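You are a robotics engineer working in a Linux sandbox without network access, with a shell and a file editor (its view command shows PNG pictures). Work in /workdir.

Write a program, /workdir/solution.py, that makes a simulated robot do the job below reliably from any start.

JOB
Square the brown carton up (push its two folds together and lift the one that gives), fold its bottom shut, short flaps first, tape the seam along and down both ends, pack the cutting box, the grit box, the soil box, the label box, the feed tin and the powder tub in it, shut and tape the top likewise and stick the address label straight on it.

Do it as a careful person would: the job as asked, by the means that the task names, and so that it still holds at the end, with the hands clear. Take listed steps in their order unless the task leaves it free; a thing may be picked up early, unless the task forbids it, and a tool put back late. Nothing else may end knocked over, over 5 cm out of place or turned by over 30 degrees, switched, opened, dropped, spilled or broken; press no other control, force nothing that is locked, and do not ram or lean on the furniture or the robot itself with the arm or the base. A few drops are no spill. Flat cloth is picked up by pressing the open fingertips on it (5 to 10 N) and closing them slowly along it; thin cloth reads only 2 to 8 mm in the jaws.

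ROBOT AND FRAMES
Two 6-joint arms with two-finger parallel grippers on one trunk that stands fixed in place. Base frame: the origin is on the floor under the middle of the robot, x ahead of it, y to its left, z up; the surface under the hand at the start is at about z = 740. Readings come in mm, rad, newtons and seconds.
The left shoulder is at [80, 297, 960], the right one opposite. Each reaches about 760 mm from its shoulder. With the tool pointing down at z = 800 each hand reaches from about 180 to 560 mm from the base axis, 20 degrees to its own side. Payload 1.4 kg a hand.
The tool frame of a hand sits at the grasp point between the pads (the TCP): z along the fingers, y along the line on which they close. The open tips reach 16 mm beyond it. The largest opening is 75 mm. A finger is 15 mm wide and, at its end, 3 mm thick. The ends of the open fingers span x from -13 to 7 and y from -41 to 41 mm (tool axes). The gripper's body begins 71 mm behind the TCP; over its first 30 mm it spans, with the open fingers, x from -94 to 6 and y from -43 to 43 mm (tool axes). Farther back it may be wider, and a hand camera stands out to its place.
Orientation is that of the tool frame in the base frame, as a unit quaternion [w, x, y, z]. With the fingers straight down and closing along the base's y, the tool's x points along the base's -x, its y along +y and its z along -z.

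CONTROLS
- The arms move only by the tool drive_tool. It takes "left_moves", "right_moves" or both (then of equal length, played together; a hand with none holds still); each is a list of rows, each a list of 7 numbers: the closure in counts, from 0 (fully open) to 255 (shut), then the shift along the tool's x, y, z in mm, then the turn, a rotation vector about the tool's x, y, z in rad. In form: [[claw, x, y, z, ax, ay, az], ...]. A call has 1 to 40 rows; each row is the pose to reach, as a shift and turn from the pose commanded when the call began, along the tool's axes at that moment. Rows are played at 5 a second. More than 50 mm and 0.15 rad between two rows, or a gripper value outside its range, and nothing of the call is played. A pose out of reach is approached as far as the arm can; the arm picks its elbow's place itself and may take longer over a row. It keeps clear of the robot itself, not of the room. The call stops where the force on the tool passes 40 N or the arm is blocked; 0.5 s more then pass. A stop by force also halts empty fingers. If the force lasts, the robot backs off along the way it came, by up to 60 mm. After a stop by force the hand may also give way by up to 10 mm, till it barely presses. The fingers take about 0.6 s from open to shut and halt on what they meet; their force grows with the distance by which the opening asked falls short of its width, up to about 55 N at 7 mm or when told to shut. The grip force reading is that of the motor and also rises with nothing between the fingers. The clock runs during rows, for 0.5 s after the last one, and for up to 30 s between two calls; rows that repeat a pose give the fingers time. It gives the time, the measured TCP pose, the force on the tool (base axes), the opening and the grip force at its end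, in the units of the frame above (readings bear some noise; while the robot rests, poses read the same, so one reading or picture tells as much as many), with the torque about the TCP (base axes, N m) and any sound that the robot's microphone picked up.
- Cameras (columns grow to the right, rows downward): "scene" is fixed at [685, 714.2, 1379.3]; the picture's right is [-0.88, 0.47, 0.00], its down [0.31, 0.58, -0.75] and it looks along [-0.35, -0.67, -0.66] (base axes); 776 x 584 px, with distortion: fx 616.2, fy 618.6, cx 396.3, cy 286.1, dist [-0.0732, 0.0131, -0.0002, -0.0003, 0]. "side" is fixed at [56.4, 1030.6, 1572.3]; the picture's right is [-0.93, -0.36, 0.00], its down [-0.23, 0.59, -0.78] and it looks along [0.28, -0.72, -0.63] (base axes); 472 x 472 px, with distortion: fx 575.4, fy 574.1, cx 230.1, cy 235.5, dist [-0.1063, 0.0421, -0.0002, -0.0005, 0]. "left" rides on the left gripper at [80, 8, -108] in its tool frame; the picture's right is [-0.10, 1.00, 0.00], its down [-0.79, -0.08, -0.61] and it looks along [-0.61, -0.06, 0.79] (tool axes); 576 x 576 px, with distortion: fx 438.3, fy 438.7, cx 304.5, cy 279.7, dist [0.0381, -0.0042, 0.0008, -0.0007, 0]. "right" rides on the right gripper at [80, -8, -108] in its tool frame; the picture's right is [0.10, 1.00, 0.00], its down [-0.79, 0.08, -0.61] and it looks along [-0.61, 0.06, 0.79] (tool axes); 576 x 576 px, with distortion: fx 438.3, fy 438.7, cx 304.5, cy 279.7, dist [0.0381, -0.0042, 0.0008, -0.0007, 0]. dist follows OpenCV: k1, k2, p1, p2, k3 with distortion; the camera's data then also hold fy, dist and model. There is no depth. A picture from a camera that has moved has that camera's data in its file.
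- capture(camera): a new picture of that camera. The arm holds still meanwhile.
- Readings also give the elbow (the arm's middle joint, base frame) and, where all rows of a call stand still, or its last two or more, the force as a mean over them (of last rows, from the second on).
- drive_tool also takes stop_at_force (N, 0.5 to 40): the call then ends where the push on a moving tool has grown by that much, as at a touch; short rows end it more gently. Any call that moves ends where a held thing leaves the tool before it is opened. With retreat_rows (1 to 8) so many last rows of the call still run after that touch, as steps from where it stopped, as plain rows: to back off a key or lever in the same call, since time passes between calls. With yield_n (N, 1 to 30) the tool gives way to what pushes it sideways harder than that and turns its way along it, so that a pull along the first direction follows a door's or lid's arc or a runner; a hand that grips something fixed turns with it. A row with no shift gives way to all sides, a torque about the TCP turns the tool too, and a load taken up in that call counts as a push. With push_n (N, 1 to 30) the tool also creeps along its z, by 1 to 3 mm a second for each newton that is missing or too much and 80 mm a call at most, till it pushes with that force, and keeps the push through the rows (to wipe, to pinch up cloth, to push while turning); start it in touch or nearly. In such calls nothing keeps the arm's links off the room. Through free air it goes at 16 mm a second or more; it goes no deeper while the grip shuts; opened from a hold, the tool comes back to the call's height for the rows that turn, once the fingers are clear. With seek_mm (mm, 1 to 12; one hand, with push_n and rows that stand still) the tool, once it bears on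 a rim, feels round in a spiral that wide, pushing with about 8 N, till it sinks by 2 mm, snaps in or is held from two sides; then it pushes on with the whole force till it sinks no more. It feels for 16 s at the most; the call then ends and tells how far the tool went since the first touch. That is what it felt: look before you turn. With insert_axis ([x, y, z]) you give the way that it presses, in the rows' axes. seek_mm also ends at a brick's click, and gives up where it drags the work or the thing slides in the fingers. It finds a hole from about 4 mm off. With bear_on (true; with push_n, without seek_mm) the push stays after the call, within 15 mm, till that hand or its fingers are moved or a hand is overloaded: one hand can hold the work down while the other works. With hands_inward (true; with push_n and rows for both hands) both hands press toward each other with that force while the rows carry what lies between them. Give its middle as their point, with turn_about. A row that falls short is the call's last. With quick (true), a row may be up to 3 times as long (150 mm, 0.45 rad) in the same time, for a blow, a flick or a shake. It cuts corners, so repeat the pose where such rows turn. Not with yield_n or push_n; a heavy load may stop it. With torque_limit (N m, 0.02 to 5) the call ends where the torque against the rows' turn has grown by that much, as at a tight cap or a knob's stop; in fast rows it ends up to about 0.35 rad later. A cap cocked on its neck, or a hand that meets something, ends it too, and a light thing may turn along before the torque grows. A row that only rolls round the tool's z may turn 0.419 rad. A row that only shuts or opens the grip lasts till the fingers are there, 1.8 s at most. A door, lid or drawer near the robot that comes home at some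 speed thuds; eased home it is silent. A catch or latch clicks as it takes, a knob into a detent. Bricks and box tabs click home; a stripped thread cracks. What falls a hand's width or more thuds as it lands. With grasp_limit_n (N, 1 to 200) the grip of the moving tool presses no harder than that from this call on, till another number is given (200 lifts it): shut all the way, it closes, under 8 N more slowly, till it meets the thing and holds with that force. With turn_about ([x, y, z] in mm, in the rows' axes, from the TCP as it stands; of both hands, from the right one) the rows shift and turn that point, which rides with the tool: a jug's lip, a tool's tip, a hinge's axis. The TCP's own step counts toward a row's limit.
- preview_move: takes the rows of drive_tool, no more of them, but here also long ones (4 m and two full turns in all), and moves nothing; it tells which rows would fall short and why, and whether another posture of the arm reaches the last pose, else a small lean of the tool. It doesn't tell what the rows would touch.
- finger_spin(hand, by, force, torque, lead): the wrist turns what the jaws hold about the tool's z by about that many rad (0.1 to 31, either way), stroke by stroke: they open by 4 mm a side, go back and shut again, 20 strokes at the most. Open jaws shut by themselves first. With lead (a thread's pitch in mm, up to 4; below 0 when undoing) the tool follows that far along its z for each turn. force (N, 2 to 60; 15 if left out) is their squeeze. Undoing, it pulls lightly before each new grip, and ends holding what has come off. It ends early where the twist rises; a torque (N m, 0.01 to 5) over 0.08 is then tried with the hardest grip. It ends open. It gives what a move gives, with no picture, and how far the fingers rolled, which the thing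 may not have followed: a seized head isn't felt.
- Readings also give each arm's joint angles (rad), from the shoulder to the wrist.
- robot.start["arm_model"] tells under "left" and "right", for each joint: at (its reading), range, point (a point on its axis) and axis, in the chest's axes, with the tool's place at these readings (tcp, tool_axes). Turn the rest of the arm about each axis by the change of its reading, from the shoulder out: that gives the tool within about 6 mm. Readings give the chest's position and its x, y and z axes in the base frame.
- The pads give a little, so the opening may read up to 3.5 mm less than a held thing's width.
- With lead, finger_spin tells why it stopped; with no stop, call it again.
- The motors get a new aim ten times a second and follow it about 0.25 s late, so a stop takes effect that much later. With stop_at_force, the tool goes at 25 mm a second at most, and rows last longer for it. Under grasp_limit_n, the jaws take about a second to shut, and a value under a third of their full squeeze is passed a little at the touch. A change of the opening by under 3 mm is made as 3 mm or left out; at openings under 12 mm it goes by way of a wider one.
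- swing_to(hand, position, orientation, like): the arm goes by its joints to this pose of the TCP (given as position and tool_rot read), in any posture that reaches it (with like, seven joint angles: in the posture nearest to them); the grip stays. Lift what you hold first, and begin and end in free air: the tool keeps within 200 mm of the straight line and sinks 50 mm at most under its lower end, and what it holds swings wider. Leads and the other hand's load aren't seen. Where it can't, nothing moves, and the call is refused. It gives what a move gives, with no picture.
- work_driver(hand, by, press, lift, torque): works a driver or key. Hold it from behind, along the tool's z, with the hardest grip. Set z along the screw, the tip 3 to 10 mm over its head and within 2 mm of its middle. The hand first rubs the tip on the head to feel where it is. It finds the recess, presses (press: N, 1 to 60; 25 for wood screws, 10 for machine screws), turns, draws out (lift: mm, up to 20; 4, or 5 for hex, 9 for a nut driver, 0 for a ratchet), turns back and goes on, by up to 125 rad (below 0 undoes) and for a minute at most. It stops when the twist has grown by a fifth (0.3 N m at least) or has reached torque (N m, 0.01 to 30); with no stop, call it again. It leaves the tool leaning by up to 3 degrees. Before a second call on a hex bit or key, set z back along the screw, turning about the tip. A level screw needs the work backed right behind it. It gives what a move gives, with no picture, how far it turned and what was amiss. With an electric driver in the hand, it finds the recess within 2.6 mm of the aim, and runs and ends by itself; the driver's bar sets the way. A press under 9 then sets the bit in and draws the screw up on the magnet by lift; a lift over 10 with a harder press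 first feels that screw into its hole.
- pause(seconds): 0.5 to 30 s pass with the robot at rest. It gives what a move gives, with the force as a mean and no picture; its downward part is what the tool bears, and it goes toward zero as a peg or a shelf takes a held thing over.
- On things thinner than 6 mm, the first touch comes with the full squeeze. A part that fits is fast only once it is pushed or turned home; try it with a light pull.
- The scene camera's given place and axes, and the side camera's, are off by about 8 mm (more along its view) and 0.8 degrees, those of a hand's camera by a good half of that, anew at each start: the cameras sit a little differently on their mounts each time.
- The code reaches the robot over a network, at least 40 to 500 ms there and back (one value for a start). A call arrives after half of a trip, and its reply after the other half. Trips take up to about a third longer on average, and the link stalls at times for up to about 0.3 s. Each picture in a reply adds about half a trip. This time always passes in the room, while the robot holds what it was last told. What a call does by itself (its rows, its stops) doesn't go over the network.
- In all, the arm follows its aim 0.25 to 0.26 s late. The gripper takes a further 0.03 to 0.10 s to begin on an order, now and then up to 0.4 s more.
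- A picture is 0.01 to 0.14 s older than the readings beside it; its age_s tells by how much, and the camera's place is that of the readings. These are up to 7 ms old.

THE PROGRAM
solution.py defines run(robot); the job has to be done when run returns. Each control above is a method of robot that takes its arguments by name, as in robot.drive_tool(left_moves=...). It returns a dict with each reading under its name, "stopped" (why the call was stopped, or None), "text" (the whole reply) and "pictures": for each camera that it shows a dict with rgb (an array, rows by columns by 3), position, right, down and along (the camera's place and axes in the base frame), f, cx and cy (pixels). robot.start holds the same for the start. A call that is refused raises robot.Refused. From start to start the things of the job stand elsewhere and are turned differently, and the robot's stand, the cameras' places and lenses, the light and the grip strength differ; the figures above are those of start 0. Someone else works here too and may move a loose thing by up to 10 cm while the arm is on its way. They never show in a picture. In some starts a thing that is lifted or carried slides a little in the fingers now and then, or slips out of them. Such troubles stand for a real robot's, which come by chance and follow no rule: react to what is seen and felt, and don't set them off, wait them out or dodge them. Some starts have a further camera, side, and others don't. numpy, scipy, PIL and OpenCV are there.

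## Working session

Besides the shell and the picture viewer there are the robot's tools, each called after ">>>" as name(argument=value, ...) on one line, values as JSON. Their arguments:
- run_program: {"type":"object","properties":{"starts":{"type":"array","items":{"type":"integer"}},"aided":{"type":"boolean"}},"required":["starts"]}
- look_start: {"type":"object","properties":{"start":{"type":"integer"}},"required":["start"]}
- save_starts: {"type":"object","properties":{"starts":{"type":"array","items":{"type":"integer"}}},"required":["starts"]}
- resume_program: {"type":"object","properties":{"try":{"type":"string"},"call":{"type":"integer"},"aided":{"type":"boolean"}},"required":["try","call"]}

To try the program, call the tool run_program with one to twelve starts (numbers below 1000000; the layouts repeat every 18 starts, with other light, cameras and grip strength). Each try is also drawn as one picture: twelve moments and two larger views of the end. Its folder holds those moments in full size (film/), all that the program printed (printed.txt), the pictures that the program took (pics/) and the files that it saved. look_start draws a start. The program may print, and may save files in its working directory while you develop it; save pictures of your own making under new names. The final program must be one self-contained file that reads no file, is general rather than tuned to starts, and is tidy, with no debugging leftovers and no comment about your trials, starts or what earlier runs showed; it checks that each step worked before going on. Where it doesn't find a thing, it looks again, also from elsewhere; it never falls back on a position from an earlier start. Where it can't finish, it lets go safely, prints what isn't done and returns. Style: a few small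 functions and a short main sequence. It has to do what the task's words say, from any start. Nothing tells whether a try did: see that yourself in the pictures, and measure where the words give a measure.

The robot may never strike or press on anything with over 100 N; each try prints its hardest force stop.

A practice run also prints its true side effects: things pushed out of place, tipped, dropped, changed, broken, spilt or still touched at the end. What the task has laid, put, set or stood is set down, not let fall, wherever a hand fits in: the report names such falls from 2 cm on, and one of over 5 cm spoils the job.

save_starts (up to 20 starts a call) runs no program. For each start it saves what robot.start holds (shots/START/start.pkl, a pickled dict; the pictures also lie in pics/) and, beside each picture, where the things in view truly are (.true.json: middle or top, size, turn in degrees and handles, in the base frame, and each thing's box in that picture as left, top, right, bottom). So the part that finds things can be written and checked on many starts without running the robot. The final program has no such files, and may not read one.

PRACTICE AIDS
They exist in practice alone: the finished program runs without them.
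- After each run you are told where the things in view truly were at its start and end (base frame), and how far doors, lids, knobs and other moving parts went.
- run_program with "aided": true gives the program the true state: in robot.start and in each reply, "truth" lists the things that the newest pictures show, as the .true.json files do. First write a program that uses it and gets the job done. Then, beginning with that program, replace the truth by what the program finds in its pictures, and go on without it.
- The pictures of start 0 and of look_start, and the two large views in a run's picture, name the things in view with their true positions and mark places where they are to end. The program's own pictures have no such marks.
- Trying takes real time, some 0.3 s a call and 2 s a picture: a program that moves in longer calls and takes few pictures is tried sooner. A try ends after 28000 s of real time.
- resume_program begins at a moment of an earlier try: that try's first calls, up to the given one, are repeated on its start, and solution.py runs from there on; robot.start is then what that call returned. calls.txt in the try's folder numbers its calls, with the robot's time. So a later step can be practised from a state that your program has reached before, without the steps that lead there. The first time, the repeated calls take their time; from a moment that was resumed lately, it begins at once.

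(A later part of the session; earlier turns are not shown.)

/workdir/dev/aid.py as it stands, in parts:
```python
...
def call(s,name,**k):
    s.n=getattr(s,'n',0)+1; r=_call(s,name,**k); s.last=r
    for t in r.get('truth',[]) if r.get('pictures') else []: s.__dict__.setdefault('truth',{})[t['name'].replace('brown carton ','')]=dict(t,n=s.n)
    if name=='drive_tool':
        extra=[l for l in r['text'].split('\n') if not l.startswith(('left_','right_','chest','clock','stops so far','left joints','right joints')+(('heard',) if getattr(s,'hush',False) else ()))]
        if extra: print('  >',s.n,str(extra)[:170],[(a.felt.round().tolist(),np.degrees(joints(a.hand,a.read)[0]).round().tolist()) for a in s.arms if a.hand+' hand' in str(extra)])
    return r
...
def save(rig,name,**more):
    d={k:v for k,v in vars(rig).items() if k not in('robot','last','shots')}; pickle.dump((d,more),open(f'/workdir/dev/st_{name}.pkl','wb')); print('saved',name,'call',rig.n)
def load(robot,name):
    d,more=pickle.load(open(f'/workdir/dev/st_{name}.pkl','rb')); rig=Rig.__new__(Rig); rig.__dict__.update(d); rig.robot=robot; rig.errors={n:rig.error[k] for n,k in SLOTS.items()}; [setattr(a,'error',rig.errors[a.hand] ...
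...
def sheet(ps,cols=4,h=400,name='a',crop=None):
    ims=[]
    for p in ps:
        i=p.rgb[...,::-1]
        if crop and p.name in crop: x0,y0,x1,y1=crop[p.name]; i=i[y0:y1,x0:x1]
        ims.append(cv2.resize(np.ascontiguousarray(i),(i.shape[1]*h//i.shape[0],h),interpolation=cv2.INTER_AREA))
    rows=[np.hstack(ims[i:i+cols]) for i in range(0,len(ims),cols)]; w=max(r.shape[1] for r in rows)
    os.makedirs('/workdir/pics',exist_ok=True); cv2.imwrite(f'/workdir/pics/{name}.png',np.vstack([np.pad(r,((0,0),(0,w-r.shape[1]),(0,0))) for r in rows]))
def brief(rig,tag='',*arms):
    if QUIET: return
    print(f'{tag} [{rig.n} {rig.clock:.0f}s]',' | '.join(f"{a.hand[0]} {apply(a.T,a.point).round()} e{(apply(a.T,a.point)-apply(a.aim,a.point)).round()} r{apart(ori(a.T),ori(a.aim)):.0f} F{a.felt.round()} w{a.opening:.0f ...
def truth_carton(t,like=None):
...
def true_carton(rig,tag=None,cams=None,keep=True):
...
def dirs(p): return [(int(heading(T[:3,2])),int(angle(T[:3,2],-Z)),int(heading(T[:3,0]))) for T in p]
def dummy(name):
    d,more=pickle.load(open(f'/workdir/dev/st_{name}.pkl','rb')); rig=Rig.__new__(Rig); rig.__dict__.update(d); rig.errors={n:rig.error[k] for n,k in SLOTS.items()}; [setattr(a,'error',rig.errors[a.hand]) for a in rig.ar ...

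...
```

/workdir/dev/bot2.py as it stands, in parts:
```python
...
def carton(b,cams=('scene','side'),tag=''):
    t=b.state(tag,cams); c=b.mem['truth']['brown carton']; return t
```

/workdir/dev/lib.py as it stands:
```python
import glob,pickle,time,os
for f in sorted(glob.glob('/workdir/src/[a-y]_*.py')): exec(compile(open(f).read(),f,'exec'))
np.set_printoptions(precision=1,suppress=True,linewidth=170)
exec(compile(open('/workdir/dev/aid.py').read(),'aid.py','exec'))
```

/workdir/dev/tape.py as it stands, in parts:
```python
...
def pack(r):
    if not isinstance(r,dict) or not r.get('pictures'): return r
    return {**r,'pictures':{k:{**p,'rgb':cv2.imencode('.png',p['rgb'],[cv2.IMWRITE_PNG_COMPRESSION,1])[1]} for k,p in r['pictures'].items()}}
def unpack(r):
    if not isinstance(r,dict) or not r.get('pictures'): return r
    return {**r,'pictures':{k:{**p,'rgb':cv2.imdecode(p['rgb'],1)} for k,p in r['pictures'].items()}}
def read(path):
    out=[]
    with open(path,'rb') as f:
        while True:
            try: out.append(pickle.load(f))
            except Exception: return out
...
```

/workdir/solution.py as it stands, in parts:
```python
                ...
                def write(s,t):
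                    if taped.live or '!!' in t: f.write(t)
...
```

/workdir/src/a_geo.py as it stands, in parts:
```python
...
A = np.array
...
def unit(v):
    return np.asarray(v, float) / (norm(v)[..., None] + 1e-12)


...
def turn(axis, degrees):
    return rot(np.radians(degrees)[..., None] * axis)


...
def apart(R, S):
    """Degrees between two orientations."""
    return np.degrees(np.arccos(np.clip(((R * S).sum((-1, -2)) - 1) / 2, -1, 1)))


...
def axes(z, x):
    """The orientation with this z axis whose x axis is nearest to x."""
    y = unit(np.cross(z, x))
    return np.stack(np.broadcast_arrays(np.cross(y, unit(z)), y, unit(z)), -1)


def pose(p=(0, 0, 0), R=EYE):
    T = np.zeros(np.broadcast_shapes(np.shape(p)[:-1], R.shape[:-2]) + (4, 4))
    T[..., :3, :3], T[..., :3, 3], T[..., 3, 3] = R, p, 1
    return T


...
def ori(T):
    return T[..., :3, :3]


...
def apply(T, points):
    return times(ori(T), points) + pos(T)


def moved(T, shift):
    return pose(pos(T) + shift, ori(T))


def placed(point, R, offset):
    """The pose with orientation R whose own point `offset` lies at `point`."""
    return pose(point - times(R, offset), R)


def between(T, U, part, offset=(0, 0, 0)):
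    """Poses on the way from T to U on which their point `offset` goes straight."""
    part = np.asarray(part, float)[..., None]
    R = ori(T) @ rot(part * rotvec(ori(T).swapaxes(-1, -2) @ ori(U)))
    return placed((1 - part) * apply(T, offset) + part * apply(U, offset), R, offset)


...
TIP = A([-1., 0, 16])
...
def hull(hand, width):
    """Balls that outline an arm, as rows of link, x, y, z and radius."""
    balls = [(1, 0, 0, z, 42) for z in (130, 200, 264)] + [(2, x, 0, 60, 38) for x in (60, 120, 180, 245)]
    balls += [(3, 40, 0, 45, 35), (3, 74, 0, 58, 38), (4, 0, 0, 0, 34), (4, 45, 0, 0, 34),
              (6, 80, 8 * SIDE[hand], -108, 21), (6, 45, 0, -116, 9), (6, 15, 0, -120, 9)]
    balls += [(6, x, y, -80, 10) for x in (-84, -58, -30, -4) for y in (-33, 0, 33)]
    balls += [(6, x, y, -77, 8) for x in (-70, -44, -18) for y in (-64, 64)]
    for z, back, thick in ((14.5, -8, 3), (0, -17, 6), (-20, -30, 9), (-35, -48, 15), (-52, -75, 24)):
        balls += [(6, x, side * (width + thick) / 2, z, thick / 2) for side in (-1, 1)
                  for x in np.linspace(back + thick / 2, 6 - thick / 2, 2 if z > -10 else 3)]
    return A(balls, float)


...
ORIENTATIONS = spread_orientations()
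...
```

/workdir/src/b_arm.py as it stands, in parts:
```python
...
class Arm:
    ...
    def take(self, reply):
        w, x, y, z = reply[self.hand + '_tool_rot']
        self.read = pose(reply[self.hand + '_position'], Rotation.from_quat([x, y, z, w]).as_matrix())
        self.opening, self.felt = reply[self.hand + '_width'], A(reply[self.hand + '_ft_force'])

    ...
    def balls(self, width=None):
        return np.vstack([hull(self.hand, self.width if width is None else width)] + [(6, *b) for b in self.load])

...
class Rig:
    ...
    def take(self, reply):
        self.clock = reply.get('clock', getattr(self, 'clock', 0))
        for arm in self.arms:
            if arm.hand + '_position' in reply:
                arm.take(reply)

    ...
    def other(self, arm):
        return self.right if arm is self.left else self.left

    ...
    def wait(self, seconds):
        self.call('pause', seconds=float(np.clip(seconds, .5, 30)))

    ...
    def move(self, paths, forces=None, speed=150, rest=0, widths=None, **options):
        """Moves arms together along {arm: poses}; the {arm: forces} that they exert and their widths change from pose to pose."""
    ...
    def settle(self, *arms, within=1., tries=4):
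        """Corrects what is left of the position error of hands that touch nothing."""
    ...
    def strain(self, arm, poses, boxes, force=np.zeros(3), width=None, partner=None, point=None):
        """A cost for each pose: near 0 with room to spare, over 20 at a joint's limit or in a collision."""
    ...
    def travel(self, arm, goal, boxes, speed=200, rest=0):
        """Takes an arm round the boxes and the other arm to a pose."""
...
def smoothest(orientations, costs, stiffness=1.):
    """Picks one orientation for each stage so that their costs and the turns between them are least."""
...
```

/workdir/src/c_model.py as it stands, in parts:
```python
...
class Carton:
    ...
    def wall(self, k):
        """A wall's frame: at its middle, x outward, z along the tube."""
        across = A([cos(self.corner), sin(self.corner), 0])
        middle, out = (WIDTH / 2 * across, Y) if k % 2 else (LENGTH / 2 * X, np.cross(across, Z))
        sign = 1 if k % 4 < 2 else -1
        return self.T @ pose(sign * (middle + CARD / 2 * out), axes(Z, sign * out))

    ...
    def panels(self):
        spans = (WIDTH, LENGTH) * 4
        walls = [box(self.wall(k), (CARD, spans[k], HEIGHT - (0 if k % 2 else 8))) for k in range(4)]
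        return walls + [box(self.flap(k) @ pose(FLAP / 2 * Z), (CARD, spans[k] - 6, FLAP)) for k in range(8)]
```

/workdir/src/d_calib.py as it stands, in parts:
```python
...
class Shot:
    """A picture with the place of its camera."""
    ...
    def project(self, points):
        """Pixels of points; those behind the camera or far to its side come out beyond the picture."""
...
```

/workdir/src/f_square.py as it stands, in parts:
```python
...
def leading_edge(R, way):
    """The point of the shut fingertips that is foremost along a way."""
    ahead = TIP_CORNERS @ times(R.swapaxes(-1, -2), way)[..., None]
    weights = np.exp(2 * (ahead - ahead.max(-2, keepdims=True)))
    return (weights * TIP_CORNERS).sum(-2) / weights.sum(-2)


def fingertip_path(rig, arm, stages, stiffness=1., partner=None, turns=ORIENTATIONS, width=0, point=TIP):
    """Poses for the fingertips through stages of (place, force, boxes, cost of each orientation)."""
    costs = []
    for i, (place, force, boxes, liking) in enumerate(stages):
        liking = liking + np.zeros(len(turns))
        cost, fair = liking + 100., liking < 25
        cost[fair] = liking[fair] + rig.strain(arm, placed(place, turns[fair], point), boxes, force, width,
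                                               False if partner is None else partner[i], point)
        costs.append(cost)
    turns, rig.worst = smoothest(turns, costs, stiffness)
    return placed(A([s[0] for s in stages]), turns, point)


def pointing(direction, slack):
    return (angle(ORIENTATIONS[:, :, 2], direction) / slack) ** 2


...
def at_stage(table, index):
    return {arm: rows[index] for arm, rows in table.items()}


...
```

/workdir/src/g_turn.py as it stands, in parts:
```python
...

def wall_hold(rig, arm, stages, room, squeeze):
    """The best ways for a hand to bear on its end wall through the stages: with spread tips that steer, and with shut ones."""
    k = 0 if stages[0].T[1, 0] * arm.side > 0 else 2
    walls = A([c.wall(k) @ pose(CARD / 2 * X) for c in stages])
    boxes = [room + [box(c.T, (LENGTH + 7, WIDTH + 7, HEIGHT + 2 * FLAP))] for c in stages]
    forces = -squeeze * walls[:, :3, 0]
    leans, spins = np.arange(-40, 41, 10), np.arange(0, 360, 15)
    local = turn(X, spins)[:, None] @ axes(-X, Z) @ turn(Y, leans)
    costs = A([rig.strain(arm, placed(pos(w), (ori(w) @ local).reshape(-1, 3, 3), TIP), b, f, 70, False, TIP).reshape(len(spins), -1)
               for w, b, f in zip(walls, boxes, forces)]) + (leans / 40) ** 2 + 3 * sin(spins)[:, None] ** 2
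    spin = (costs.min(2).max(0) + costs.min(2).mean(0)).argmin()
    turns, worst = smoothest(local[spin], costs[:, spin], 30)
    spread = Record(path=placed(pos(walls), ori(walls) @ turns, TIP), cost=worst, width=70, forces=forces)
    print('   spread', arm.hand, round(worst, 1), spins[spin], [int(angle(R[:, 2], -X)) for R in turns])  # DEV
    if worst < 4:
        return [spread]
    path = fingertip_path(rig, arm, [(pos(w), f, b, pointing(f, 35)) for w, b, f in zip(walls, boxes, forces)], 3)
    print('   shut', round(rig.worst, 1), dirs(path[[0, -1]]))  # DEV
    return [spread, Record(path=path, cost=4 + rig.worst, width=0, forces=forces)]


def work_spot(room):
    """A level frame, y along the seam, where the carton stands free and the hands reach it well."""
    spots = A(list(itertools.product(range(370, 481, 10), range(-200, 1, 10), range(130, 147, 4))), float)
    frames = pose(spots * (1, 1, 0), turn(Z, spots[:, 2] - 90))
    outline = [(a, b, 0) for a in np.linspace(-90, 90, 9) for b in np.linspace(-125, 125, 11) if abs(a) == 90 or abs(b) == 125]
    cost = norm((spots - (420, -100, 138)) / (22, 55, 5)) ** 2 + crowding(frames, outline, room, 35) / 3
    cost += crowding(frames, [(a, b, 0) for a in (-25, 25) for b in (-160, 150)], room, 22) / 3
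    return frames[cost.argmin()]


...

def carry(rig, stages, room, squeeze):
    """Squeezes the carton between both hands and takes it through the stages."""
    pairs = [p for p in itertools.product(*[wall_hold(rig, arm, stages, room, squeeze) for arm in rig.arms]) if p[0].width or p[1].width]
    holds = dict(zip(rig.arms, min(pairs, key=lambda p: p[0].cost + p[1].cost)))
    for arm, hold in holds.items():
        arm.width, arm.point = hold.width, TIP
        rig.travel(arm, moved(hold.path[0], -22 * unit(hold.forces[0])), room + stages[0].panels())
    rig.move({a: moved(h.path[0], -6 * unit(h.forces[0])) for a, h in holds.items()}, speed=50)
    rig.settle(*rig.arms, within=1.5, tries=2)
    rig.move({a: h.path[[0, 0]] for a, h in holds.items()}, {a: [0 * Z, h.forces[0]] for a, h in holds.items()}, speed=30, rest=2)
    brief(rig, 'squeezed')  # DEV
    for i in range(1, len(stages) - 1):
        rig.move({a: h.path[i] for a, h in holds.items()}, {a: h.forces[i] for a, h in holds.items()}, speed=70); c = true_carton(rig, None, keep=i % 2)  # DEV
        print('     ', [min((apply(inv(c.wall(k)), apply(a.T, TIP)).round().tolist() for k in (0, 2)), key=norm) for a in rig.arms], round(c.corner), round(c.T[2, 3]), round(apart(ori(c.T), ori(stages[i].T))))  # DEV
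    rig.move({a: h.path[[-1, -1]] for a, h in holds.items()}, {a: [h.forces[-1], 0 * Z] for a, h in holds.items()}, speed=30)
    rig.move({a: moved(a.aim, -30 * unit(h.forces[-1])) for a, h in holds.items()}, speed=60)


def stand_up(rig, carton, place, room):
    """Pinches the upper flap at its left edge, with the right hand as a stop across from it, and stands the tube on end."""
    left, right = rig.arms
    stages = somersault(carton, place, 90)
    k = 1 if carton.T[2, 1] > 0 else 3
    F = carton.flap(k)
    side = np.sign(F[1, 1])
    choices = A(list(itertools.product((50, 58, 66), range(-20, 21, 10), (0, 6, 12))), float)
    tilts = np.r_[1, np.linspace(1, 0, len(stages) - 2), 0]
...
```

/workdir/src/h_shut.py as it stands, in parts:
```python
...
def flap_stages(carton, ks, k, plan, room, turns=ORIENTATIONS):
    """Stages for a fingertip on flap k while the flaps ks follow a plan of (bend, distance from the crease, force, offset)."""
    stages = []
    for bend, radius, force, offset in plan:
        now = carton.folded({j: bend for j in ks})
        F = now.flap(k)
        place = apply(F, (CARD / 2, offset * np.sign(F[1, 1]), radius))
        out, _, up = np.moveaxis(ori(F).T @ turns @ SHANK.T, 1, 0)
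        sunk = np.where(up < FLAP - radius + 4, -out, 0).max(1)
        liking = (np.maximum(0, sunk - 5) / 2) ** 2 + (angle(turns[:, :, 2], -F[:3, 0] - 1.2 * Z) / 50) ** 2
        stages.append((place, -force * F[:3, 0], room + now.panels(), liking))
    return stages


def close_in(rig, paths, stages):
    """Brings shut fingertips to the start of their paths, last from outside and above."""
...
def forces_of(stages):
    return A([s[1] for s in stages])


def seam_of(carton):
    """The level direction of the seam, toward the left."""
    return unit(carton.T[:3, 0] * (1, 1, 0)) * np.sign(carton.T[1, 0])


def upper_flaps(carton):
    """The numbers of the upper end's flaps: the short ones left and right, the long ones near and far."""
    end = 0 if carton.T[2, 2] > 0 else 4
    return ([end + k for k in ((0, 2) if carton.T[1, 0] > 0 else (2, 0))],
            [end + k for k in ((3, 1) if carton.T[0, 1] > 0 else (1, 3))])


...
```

View /workdir/pics/a.png

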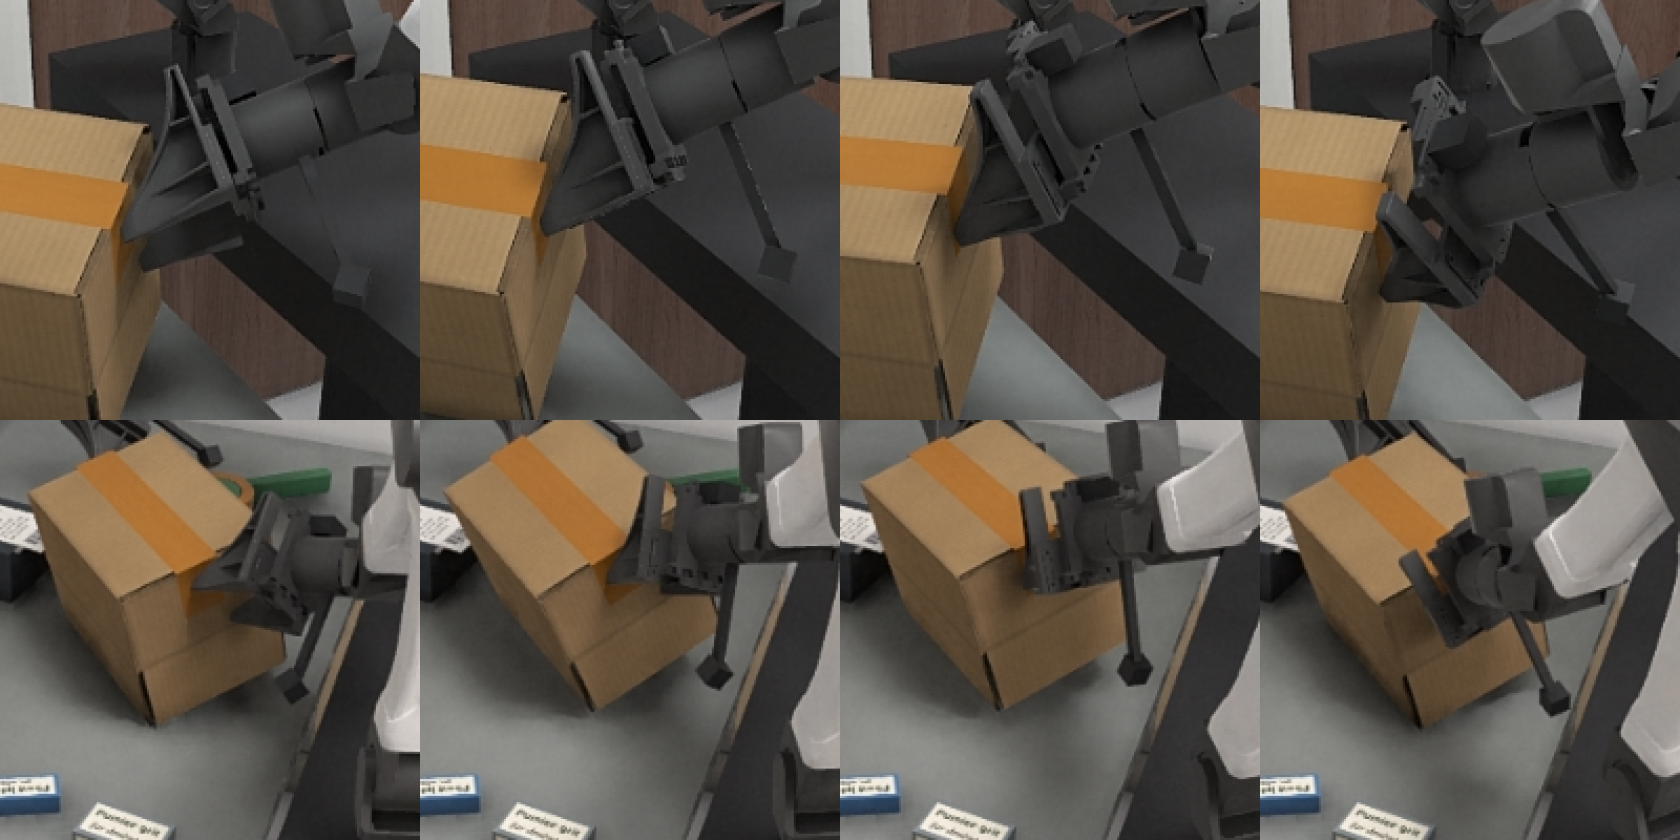

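```bash
cd /workdir/dev; cp ../src/g_turn.py old2_g_turn.txt; python3 - <<'E'
s=open('/workdir/src/g_turn.py').read()
i=s.index("def wall_hold"); j=s.index("def work_spot")
s=s[:i]+s[j:]
i=s.index("def carry"); j=s.index("def stand_up")
s=s[:i]+'''def level_frame(carton):
    """The frame on the table under the carton whose y runs along the seam."""
    return pose(pos(carton.T) * (1, 1, 0), axes(Z, np.cross(seam_of(carton), Z)))


def end_paths(rig, frames, room):
    """Paths and directions for shut fingertips that bear on both end walls, on the y axis of each frame."""
    paths, ways, worst = {}, {}, 0
    for arm in rig.arms:
        ways[arm] = -arm.side * frames[:, :3, 1]
        places = pos(frames) - (LENGTH / 2 + CARD) * ways[arm]
        stages = [(p, 14 * w, room + [box(T, (380, LENGTH + 2 * CARD, 380))], pointing(w, 40)) for p, w, T in zip(places, ways[arm], frames)]
        turns = ori(fingertip_path(rig, arm, stages, 8))
        paths[arm], worst = placed(places, turns, leading_edge(turns, ways[arm])), max(worst, rig.worst)
        print('   end', arm.hand, round(rig.worst, 1), dirs(paths[arm]))  # DEV
    return worst, paths, ways


def squeeze(rig, paths, ways, boxes, force=14):
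    for arm, path in paths.items():
        arm.width, arm.point = 0, TIP
        rig.travel(arm, moved(path[0], -22 * ways[arm][0]), boxes)
    rig.move({arm: moved(path[0], -7 * ways[arm][0]) for arm, path in paths.items()}, speed=50)
    rig.settle(*rig.arms, within=1.5, tries=2)
    rig.move(at_stage(paths, [0, 0]), {arm: [0 * Z, force * way[0]] for arm, way in ways.items()}, speed=30, rest=2)


def let_go(rig, paths, ways):
    rig.move({arm: [path[-1], moved(path[-1], 25 * (Z - ways[arm][-1]))] for arm, path in paths.items()}, dict.fromkeys(paths, 0 * Z), speed=60)


def turn_over(rig, carton, place, room):
    """Holds the carton off its middle, so that it swings on its side as it is lifted, and rolls it on over its bottom edge."""
    plan = A([(0, -66, 108, 0), (.2, -50, 150, 0), (.5, -30, 196, 0), (.5, -26, 167, 3), (.5, 20, 173, 3), (.6, 90, 158, 2), (.8, 85, 120, 0), (1, 66, 80, 0)])
    frames = between(level_frame(carton), place, plan[:, 0])
    options = [end_paths(rig, frames @ pose(way * plan[:, 1:2] * X + (TABLE + plan[:, 2:3]) * Z), room) for way in (1, -1)]
    _, paths, ways = min(options, key=lambda o: o[0])
    forces = {arm: 14 * way - plan[:, 3:] * Z for arm, way in ways.items()}
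    squeeze(rig, paths, ways, room + carton.panels()); brief(rig, 'squeezed')  # DEV
    for i in range(1, len(plan)):
        rig.move(at_stage(paths, i), at_stage(forces, i), speed=50); c = true_carton(rig, None)  # DEV
        print('     ', [min((apply(inv(c.wall(k)), apply(a.T, TIP)).round().tolist() for k in (0, 2)), key=norm) for a in rig.arms], pos(c.T).round(), round(apart(ori(c.T), ori(carton.T))), [a.felt.round() for a in rig.arms])  # DEV
    let_go(rig, paths, ways)


'''+s[j:]
open('/workdir/src/g_turn.py','w').write(s)
E
cat > exp.py <<'E'
from lib import *
REPLAY=False
def run(robot):
    rig,m=load(robot,'down'); c=m.c; room=m.room; rig.shots=[]
    place=work_spot(room); print(pos(place))
    turn_over(rig,c,place,room); c=true_carton(rig,'turned')
    save(rig,'open',c=c,room=room,gun=m.gun,home=m.home)
    sheet([s for s in rig.shots if s.name=='scene'],4,350,crop={'scene':(100,0,560,400)})
E
rm -f log* ../pics/a.png
```

```text
(no output)
```

>>> resume_program(try="074_start0", call=187, aided=true)

```text
start 0: the program ran to its end; ended at 294 s after 30 calls; force stops 0; side effects: none; picture: runs/075_start0/film.png
truly, at the start (base frame, mm): brown carton middle [429.0, 21.0, 742.0], turned -90.0 degrees; cutting box middle [272.0, 385.0, 760.0], turned 95.0 degrees; brown carton inside top [384.0, 21.0, 828.0], turned -90.0 degrees; grit box middle [316.0, 240.0, 759.0], turned 174.0 degrees; soil box middle [412.0, 363.0, 760.0], turned -18.0 degrees; label box middle [443.0, 209.0, 752.0], turned 26.0 degrees; feed tin middle [526.0, 367.0, 759.0], turned 14.0 degrees; powder tub middle [561.0, 184.0, 760.0], turned 93.0 degrees; address label middle [611.0, -191.0, 815.0], turned -98.0 degrees; brown carton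 front bottom flap middle [335.0, 22.0, 742.0], turned to 0.0 degrees (shut 90.0, open 0.0); brown carton left bottom flap middle [339.0, 57.0, 749.0], turned to 0.0 degrees (shut 90.0, open 0.0); brown carton back bottom flap middle [334.0, -148.0, 752.0], turned to 0.0 degrees (shut 90.0, open 0.0); brown carton left wall middle [429.0, 56.0, 749.0], turned to 2.0 degrees (shut 90.0, open 0.0); brown carton back wall middle [428.0, -149.0, 752.0], turned to 178.0 degrees (shut 90.0, open 0.0); brown carton left top flap middle [519.0, 56.0, 749.0], turned to 0.0 degrees (shut 90.0, open 0.0); brown carton front top flap middle [523.0, 21.0, 742.0], turned to 0.0 degrees (shut 90.0, open 0.0)
truly, at the end (base frame, mm): brown carton middle [448.0, -15.0, 792.0], turned -41.0 degrees; cutting box middle [272.0, 385.0, 760.0], turned 95.0 degrees; grit box middle [317.0, 236.0, 759.0], turned 174.0 degrees; soil box middle [412.0, 363.0, 760.0], turned -18.0 degrees; label box middle [443.0, 209.0, 752.0], turned 26.0 degrees; feed tin middle [526.0, 367.0, 759.0], turned 14.0 degrees; powder tub middle [561.0, 184.0, 760.0], turned 93.0 degrees; address label middle [611.0, -191.0, 815.0], turned -98.0 degrees; brown carton left top flap middle [299.0, 1.0, 882.0], turned to 0.0 degrees (shut 90.0, open 0.0); brown carton right top flap middle [482.0, -160.0, 882.0], turned to 0.0 degrees (shut 90.0, open 0.0); brown carton left wall middle [299.0, 1.0, 792.0], turned to 90.2 degrees (shut 90.0, open 0.0); brown carton right wall middle [482.0, -160.0, 792.0], turned to 90.2 degrees (shut 90.0, open 0.0); brown carton left bottom flap middle [331.0, -27.0, 751.0], turned to 96.8 degrees (shut 90.0, open 0.0); brown carton right bottom flap middle [450.0, -132.0,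 752.0], turned to 98.4 degrees (shut 90.0, open 0.0); brown carton back top flap middle [333.0, -144.0, 886.0], turned to 0.4 degrees (shut 90.0, open 0.0); brown carton back wall middle [333.0, -144.0, 792.0], turned to 89.8 degrees (shut 90.0, open 0.0)
truly, parts that move: brown carton front bottom flap turns from 90 (shut) to 0 (open) degrees: 0 at the start, 0 to 90.8 on the way, 90.8 at the end; brown carton left bottom flap turns from 90 (shut) to 0 (open) degrees: 0 at the start, 0 to 98.5 on the way, 96.8 at the end; brown carton back bottom flap turns from 90 (shut) to 0 (open) degrees: 0 at the start, 0 to 90.3 on the way, 90.3 at the end; brown carton left wall turns from 90 (shut) to 0 (open) degrees: 2 at the start, 2 to 90.2 on the way, 90.2 at the end; brown carton back wall turns from 90 (shut) to 0 (open) degrees: 178 at the start, 89.8 to 178 on the way, 89.8 at the end; brown carton left top flap turns from 90 (shut) to 0 (open) degrees: 0 at the start, 0 to 0 on the way, 0 at the end; brown carton front top flap turns from 90 (shut) to 0 (open) degrees: 0 at the start, 0 to 0 on the way, 0 at the end; brown carton back top flap turns from 90 (shut) to 0 (open) degrees: 0.4 at the start, 0.4 to 0.4 on the way, 0.4 at the end
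```

```bash
cd /workdir; cat dev/log*.txt | cut -c1-220
```

```text
tape 094553_0 replays 0
[400. -70.   0.]
   end left 4.2 [(-61, 60, 89), (-61, 60, 89), (-61, 60, 89), (-61, 60, 89), (-61, 60, 89), (-61, 60, 89), (-61, 60, 89), (-61, 60, 89)]
   end right 28.3 [(83, 70, -168), (83, 70, -168), (83, 70, -168), (83, 70, -168), (83, 70, -168), (83, 70, -168), (83, 70, -168), (83, 70, -168)]
   end left 3.6 [(-66, 76, 133), (-66, 76, 133), (-66, 76, 133), (-66, 76, 133), (-66, 76, 133), (-66, 76, 133), (-74, 66, 123), (-74, 66, 123)]
   end right 27.4 [(83, 70, -168), (83, 70, -168), (83, 70, -168), (83, 70, -168), (83, 70, -168), (83, 70, -168), (83, 70, -168), (83, 70, -168)]
squeezed [193 277s] l [353.  51. 844.] e[ 2. -0.  2.] r1 F[-9. 10.  0.] w0 | r [ 539. -116.  849.] e[-4.  1. -1.] r1 F[ 9. -9. -0.] w0
      [[0.0, -65.0, -33.0], [6.0, 69.0, -31.0]] [384. -95. 897.] 14 [array([-8.,  9., -3.]), array([12., -9., -2.])]
      [[-1.0, -64.0, -29.0], [8.0, 59.0, -42.0]] [415. -51. 861.] 116 [array([-9.,  9., -2.]), array([ 9., -7., -3.])]
      [[-0.0, -64.0, -28.0], [7.0, 56.0, -39.0]] [418. -58. 841.] 114 [array([-12.,  14.,   6.]), array([13., -9.,  4.])]
      [[-0.0, -64.0, -29.0], [7.0, 54.0, -40.0]] [395. -78. 840.] 131 [array([-8.,  7., -2.]), array([11., -7., -1.])]
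      [[-1.0, -65.0, -29.0], [6.0, 51.0, -39.0]] [ 366. -109.  828.] 154 [array([-8., 12.,  0.]), array([ 9., -6.,  0.])]
      [[0.0, -55.0, -37.0], [6.0, 50.0, -38.0]] [ 374. -103.  810.] 167 [array([-13.,  12.,   0.]), array([ 9., -9.,  0.])]
      [[1.0, -56.0, -35.0], [5.0, 50.0, -35.0]] [392. -81. 792.] 180 [array([-11.,   8.,   4.]), array([ 9., -9.,  2.])]
turned [217 294s] at [390. -79. 792.] x [ 75. -66.  -0.] z [  -0.   -0. -100.] corner 90 [98. 90. 97. 91.  0.  0.  0.  0.]
saved open call 217
```

View /workdir/pics/a.png

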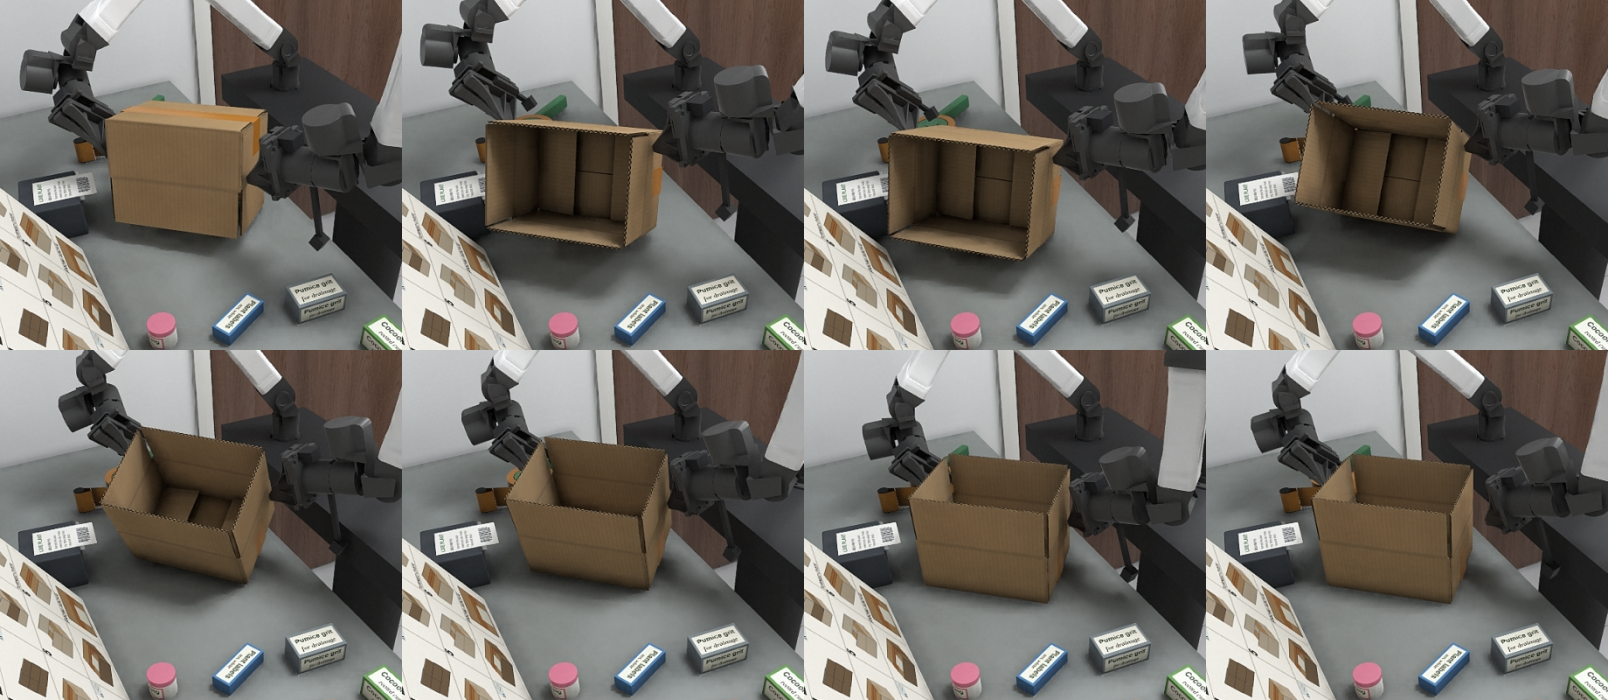

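```bash
cd /workdir/dev; cat > t8.py <<'E'
from lib import *
rig,m=dummy('down'); L,R=rig.arms
plan = A([(0, -66, 108, 0), (.4, -50, 150, 0), (.8, -30, 196, 0), (.8, -26, 167, 3), (.8, 20, 173, 3), (.85, 90, 158, 2), (.95, 85, 120, 0), (1, 66, 80, 0)])
fr=lambda x,y,h: pose((x,y,0),turn(Z,h-90.))
for x,y in ((400,-70),(425,-110)):
 for h0,h1 in ((138,138),(138,130),(138,122),(134,134),(130,130)):
  for way in (1,-1):
    frames=between(fr(x,y,h0),fr(x,y,h1),plan[:,0])@pose(way*plan[:,1:2]*X+(TABLE+plan[:,2:3])*Z); out=''
    for arm in rig.arms:
        ways=-arm.side*frames[:,:3,1]; places=pos(frames)-(LENGTH/2+CARD)*ways; cs=[]
        for p,w,T in zip(places,ways,frames):
            O=ORIENTATIONS[pointing(w,40)<4]
            cs.append(rig.strain(arm,placed(p,O,leading_edge(O,w)),m.room+[box(T,(380,LENGTH+2*CARD,380))],14*w,0,False,TIP).min())
        out+=str(np.round(cs))
    print(x,y,h0,h1,way,out)
E
python3 t8.py
```

```text
400 -70 138 138 1 [1. 0. 0. 0. 0. 0. 0. 0.][1. 1. 3. 1. 3. 1. 2. 3.]
400 -70 138 138 -1 [0. 0. 0. 0. 0. 0. 1. 0.][1. 2. 4. 3. 1. 2. 1. 2.]
400 -70 138 130 1 [1. 0. 0. 0. 0. 0. 0. 0.][1. 0. 0. 0. 0. 0. 0. 2.]
400 -70 138 130 -1 [0. 0. 0. 0. 0. 0. 0. 0.][1. 1. 0. 0. 0. 1. 0. 0.]
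400 -70 138 122 1 [1. 0. 0. 0. 0. 0. 0. 0.][1. 0. 0. 0. 0. 0. 0. 0.]
400 -70 138 122 -1 [0. 0. 0. 0. 0. 0. 0. 0.][1. 0. 0. 0. 0. 0. 0. 0.]
400 -70 134 134 1 [0. 0. 0. 0. 0. 0. 0. 0.][0. 0. 0. 0. 1. 1. 1. 3.]
400 -70 134 134 -1 [0. 0. 0. 0. 0. 0. 0. 0.][0. 1. 1. 1. 0. 2. 0. 0.]
400 -70 130 130 1 [0. 0. 0. 0. 0. 0. 0. 0.][0. 0. 0. 0. 0. 0. 0. 2.]
400 -70 130 130 -1 [0. 0. 0. 0. 0. 0. 0. 0.][0. 0. 0. 0. 0. 1. 0. 0.]
425 -110 138 138 1 [0. 0. 0. 0. 0. 0. 0. 0.][ 2.  4. 25.  8. 24.  6. 23.  8.]
425 -110 138 138 -1 [0. 0. 0. 0. 0. 0. 0. 0.][ 7.  7. 21. 23.  9. 24.  8.  4.]
425 -110 138 130 1 [0. 0. 0. 0. 0. 0. 0. 0.][2. 3. 6. 3. 3. 0. 2. 2.]
425 -110 138 130 -1 [0. 0. 0. 0. 0. 0. 0. 0.][7. 5. 7. 3. 4. 4. 2. 1.]
425 -110 138 122 1 [0. 0. 0. 0. 0. 0. 0. 0.][2. 2. 0. 0. 0. 0. 0. 0.]
425 -110 138 122 -1 [0. 0. 0. 0. 0. 0. 0. 0.][7. 2. 1. 0. 0. 0. 0. 0.]
425 -110 134 134 1 [0. 0. 0. 0. 0. 0. 0. 0.][ 1.  2. 10.  5.  5.  1.  2.  4.]
425 -110 134 134 -1 [0. 0. 0. 0. 0. 0. 0. 0.][2. 5. 7. 4. 6. 6. 5. 1.]
425 -110 130 130 1 [0. 0. 0. 0. 0. 0. 0. 0.][0. 2. 4. 2. 2. 0. 1. 2.]
425 -110 130 130 -1 [0. 0. 0. 0. 0. 0. 0. 0.][1. 2. 5. 2. 3. 3. 2. 1.]
```

```bash
cd /workdir/dev; cat > t7.py <<'E'
from lib import *
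import tape
fs=sorted(glob.glob('tapes/*.pkl'),key=os.path.getmtime)
rig,m=dummy('down'); ims=[]
for f,want in ((fs[-2],(21,22,27)),(fs[-1],(8,17,26))):
  L=tape.read(f)
  caps=[i for i,(n,a,r) in enumerate(L) if n=='capture']
  for i in [min(caps,key=lambda j:abs(j-w)) for w in want]:
    j=max(k for k in range(i) if L[k][0]=='drive_tool'); rig.take(L[j][2]); cam=L[i][1]['camera']
    s=Shot(rig,cam,tape.unpack(L[i][2])['pictures'][cam]); a=rig.left
    c=s.project(apply(a.T,A([-30,0,-70.]))); k=5; x0,y0=(c-55).astype(int)
    im=cv2.resize(np.ascontiguousarray((255*(s.rgb[y0:y0+110,x0:x0+110,::-1]/255.)**.6).astype(np.uint8)),None,fx=k,fy=k,interpolation=cv2.INTER_CUBIC)
    for b in a.balls(a.opening):
        if b[0]==6 and abs(b[2])>50 or b[0]==6 and b[3]>10 or b[1]==80: p=(s.project(apply(a.T,b[1:4]))-(x0,y0)+.5)*k; cv2.circle(im,tuple(p.astype(int)),3,(0,0,255),-1)
    cv2.putText(im,f'{a.opening:.0f}',(5,20),0,.7,(0,0,255)); ims.append(im)
cv2.imwrite('../pics/a.png',np.vstack([np.hstack(ims[:3]),np.hstack(ims[3:])]))
E
python3 t7.py
```

```text
(no output)
```

View /workdir/pics/a.png

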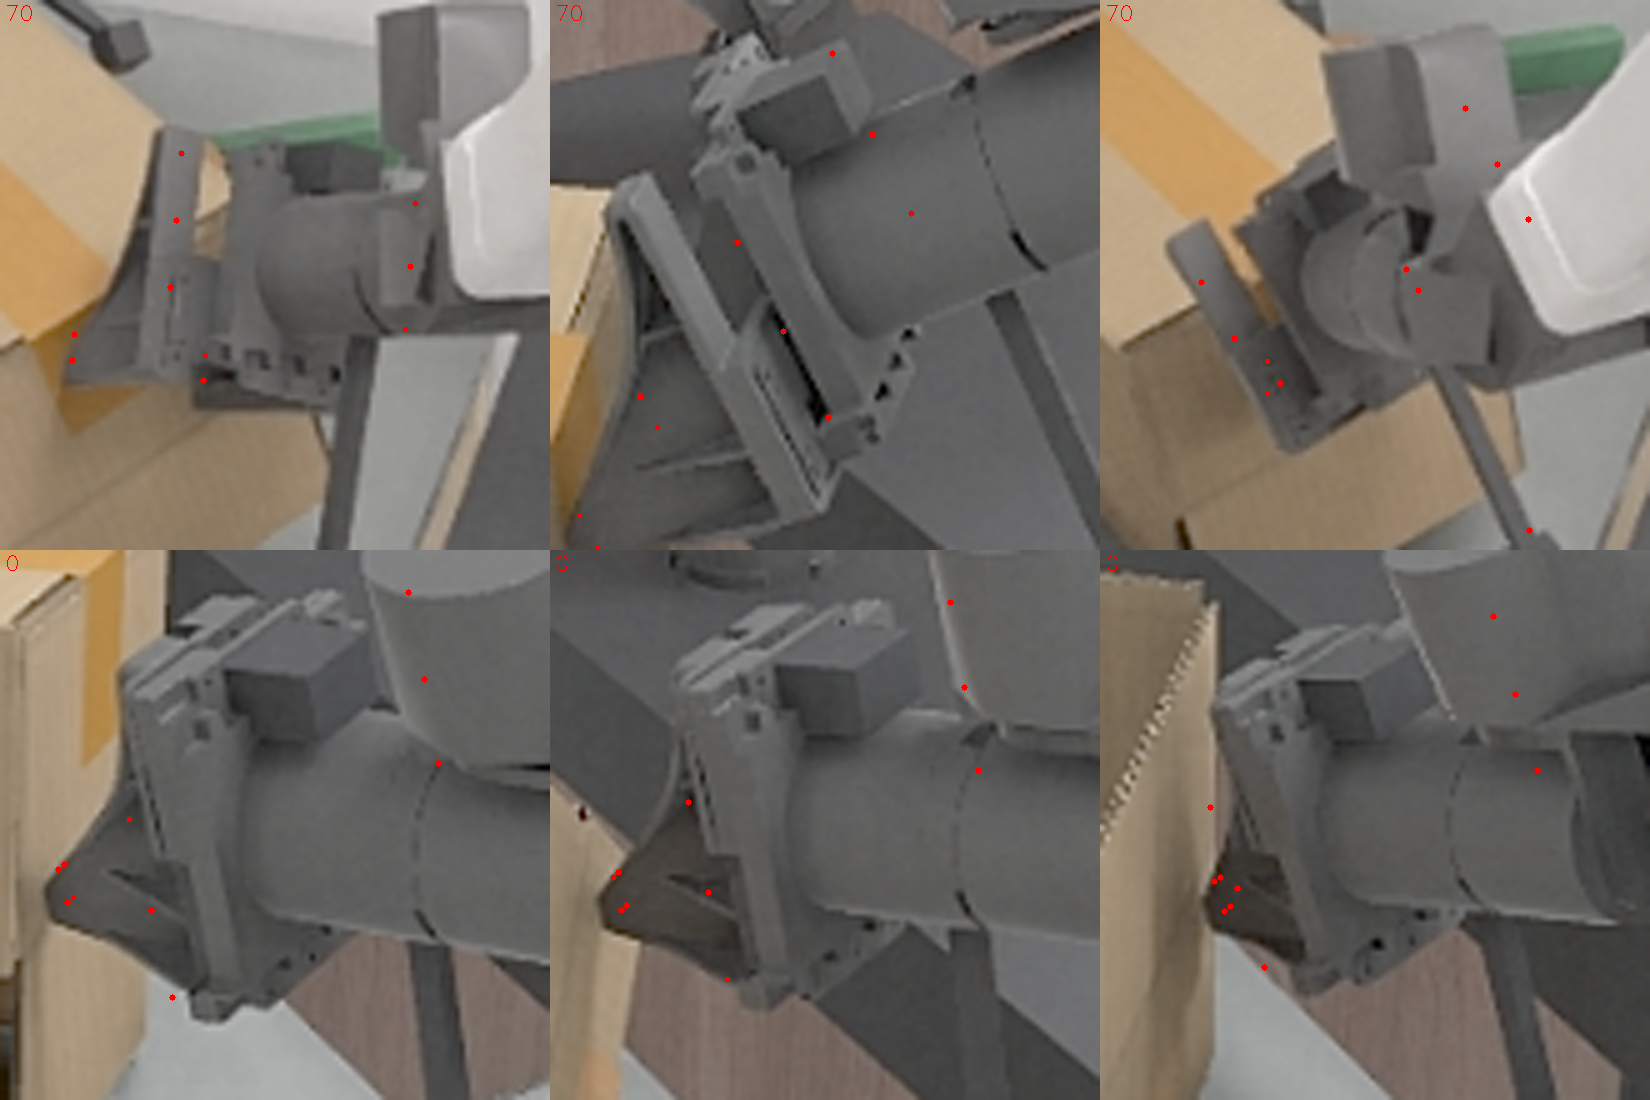

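```bash
cd /workdir/dev; python3 - <<'E'
s=open('/workdir/src/a_geo.py').read()
s=s.replace("    balls += [(6, x, y, -77, 8) for x in (-70, -44, -18) for y in (-64, 64)]\n","    balls += [(6, x, side * (width / 2 + 22), -66, 9) for x in (-85, -58, -30, -3) for side in (-1, 1)]\n")
open('/workdir/src/a_geo.py','w').write(s)
s=open('/workdir/src/f_square.py').read()
i=s.index("def fingertip_path"); j=s.index("def pointing")
s=s[:i]+'''def fingertip_path(rig, arm, stages, stiffness=1., partner=None, turns=ORIENTATIONS):
    """Poses for the shut fingertips through stages of (place, force, boxes, cost of each orientation)."""
    costs = []
    for i, (place, force, boxes, liking) in enumerate(stages):
        liking = liking + np.zeros(len(turns))
        cost, fair = liking + 100., liking < 25
        poses = placed(place, turns[fair], leading_edge(turns[fair], unit(force)))
        cost[fair] = liking[fair] + rig.strain(arm, poses, boxes, force, 0, False if partner is None else partner[i], TIP)
        costs.append(cost)
    turns, rig.worst = smoothest(turns, costs, stiffness)
    return placed(A([s[0] for s in stages]), turns, leading_edge(turns, unit(A([s[1] for s in stages]))))


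'''+s[j:]
open('/workdir/src/f_square.py','w').write(s)
s=open('/workdir/src/g_turn.py').read()
s=s.replace("""        turns = ori(fingertip_path(rig, arm, stages, 8))
        paths[arm], worst = placed(places, turns, leading_edge(turns, ways[arm])), max(worst, rig.worst)
""","""        paths[arm] = fingertip_path(rig, arm, stages, 8)
        worst = max(worst, rig.worst)
""")
open('/workdir/src/g_turn.py','w').write(s)
s=open('/workdir/src/h_shut.py').read()
s=s.replace("stages.append((place, -force * F[:3, 0],","stages.append((place, -(force + .01) * F[:3, 0],")
open('/workdir/src/h_shut.py','w').write(s)
E
cat > exp.py <<'E'
from lib import *
REPLAY=False
def run(robot):
    rig,m=load(robot,'open'); carton=c=m.c; room=m.room; rig.shots=[]; bend=120
    ks = upper_flaps(carton)[0]
    plan = [(-12, 72, 0, 0), (20, 72, 2, 0), (45, 70, 4, 0), (70, 66, 5, 0), (95, 62, 5, 0), ((95 + bend) / 2, 58, 4, 0), (bend, 54, 3.5, 0)]
    stages = {arm: flap_stages(carton, ks, k, plan, room) for arm, k in zip(rig.arms, ks)}
    paths = {}
    for arm in rig.arms * 2:
        paths[arm] = fingertip_path(rig, arm, stages[arm], partner=paths.get(rig.other(arm)))
        print('  short', np.round(rig.worst, 1), dirs(paths[arm][[0, -1]]))  # DEV
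    close_in(rig, paths, stages)
    F={arm: forces_of(stages[arm]) for arm in rig.arms}
    rig.move(paths, F, speed=60)
    for t in (2,10,30,30,60):
        for k in range(max(1,t//30)): rig.wait(min(t,30))
        true_carton(rig, f'held {t}')
        rig.move(at_stage(paths,[5,4,3,2]), {arm: 0 * Z for arm in rig.arms}, speed=80); true_carton(rig,'  rest')
        if t<60: rig.move(at_stage(paths,slice(3,None)),at_stage(F,slice(3,None)),speed=60)
    rig.wait(30); true_carton(rig,'  later')
E
rm -f log* ../pics/a.png
```

```text
(no output)
```

>>> resume_program(try="075_start0", call=217, aided=true)

```text
start 0: the program ran to its end; ended at 501 s after 44 calls; force stops 0; side effects: none; picture: runs/076_start0/film.png
truly, at the start (base frame, mm): brown carton middle [429.0, 21.0, 742.0], turned -90.0 degrees; cutting box middle [272.0, 385.0, 760.0], turned 95.0 degrees; brown carton inside top [384.0, 21.0, 828.0], turned -90.0 degrees; grit box middle [316.0, 240.0, 759.0], turned 174.0 degrees; soil box middle [412.0, 363.0, 760.0], turned -18.0 degrees; label box middle [443.0, 209.0, 752.0], turned 26.0 degrees; feed tin middle [526.0, 367.0, 759.0], turned 14.0 degrees; powder tub middle [561.0, 184.0, 760.0], turned 93.0 degrees; address label middle [611.0, -191.0, 815.0], turned -98.0 degrees; brown carton front bottom flap middle [335.0, 22.0, 742.0], turned to 0.0 degrees (shut 90.0, open 0.0); brown carton left bottom flap middle [339.0, 57.0, 749.0], turned to 0.0 degrees (shut 90.0, open 0.0); brown carton back bottom flap middle [334.0, -148.0, 752.0], turned to 0.0 degrees (shut 90.0, open 0.0); brown carton left wall middle [429.0, 56.0, 749.0], turned to 2.0 degrees (shut 90.0, open 0.0); brown carton back wall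 middle [428.0, -149.0, 752.0], turned to 178.0 degrees (shut 90.0, open 0.0); brown carton left top flap middle [519.0, 56.0, 749.0], turned to 0.0 degrees (shut 90.0, open 0.0); brown carton front top flap middle [523.0, 21.0, 742.0], turned to 0.0 degrees (shut 90.0, open 0.0)
truly, at the end (base frame, mm): brown carton middle [449.0, -10.0, 792.0], turned -40.0 degrees; cutting box middle [272.0, 385.0, 760.0], turned 95.0 degrees; grit box middle [317.0, 236.0, 759.0], turned 174.0 degrees; soil box middle [412.0, 363.0, 760.0], turned -18.0 degrees; label box middle [443.0, 209.0, 752.0], turned 26.0 degrees; feed tin middle [526.0, 367.0, 759.0], turned 14.0 degrees; powder tub middle [561.0, 184.0, 760.0], turned 93.0 degrees; address label middle [611.0, -191.0, 815.0], turned -98.0 degrees; brown carton left top flap middle [332.0, -26.0, 845.0], turned to 82.3 degrees (shut 90.0, open 0.0); brown carton right top flap middle [454.0, -128.0, 850.0], turned to 75.2 degrees (shut 90.0, open 0.0); brown carton left wall middle [299.0, 2.0, 792.0], turned to 90.2 degrees (shut 90.0, open 0.0); brown carton back top flap middle [337.0, -143.0, 886.0], turned to 0.4 degrees (shut 90.0, open 0.0); brown carton right wall middle [486.0, -155.0, 792.0], turned to 90.2 degrees (shut 90.0, open 0.0); brown carton front top flap middle [448.0, -11.0, 886.0], turned to 0.6 degrees (shut 90.0, open 0.0); brown carton right bottom flap middle [453.0, -127.0, 751.0], turned to 97.5 degrees (shut 90.0, open 0.0); brown carton back wall middle [336.0, -143.0, 792.0], turned to 89.8 degrees (shut 90.0, open 0.0)
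truly, parts that move: brown carton front bottom flap turns from 90 (shut) to 0 (open) degrees: 0 at the start, 0 to 90.8 on the way, 90.6 at the end; brown carton left bottom flap turns from 90 (shut) to 0 (open) degrees: 0 at the start, 0 to 98.5 on the way, 96.4 at the end; brown carton back bottom flap turns from 90 (shut) to 0 (open) degrees: 0 at the start, 0 to 90.3 on the way, 90 at the end; brown carton left wall turns from 90 (shut) to 0 (open) degrees: 2 at the start, 2 to 90.2 on the way, 90.2 at the end; brown carton back wall turns from 90 (shut) to 0 (open) degrees: 178 at the start, 89.8 to 178 on the way, 89.8 at the end; brown carton left top flap turns from 90 (shut) to 0 (open) degrees: 0 at the start, 0 to 135.5 on the way, 82.3 at the end; brown carton front top flap turns from 90 (shut) to 0 (open) degrees: 0 at the start, 0 to 0.7 on the way, 0.6 at the end; brown carton back top flap turns from 90 (shut) to 0 (open) degrees: 0.4 at the start, 0.4 to 0.4 on the way, 0.4 at the end
```

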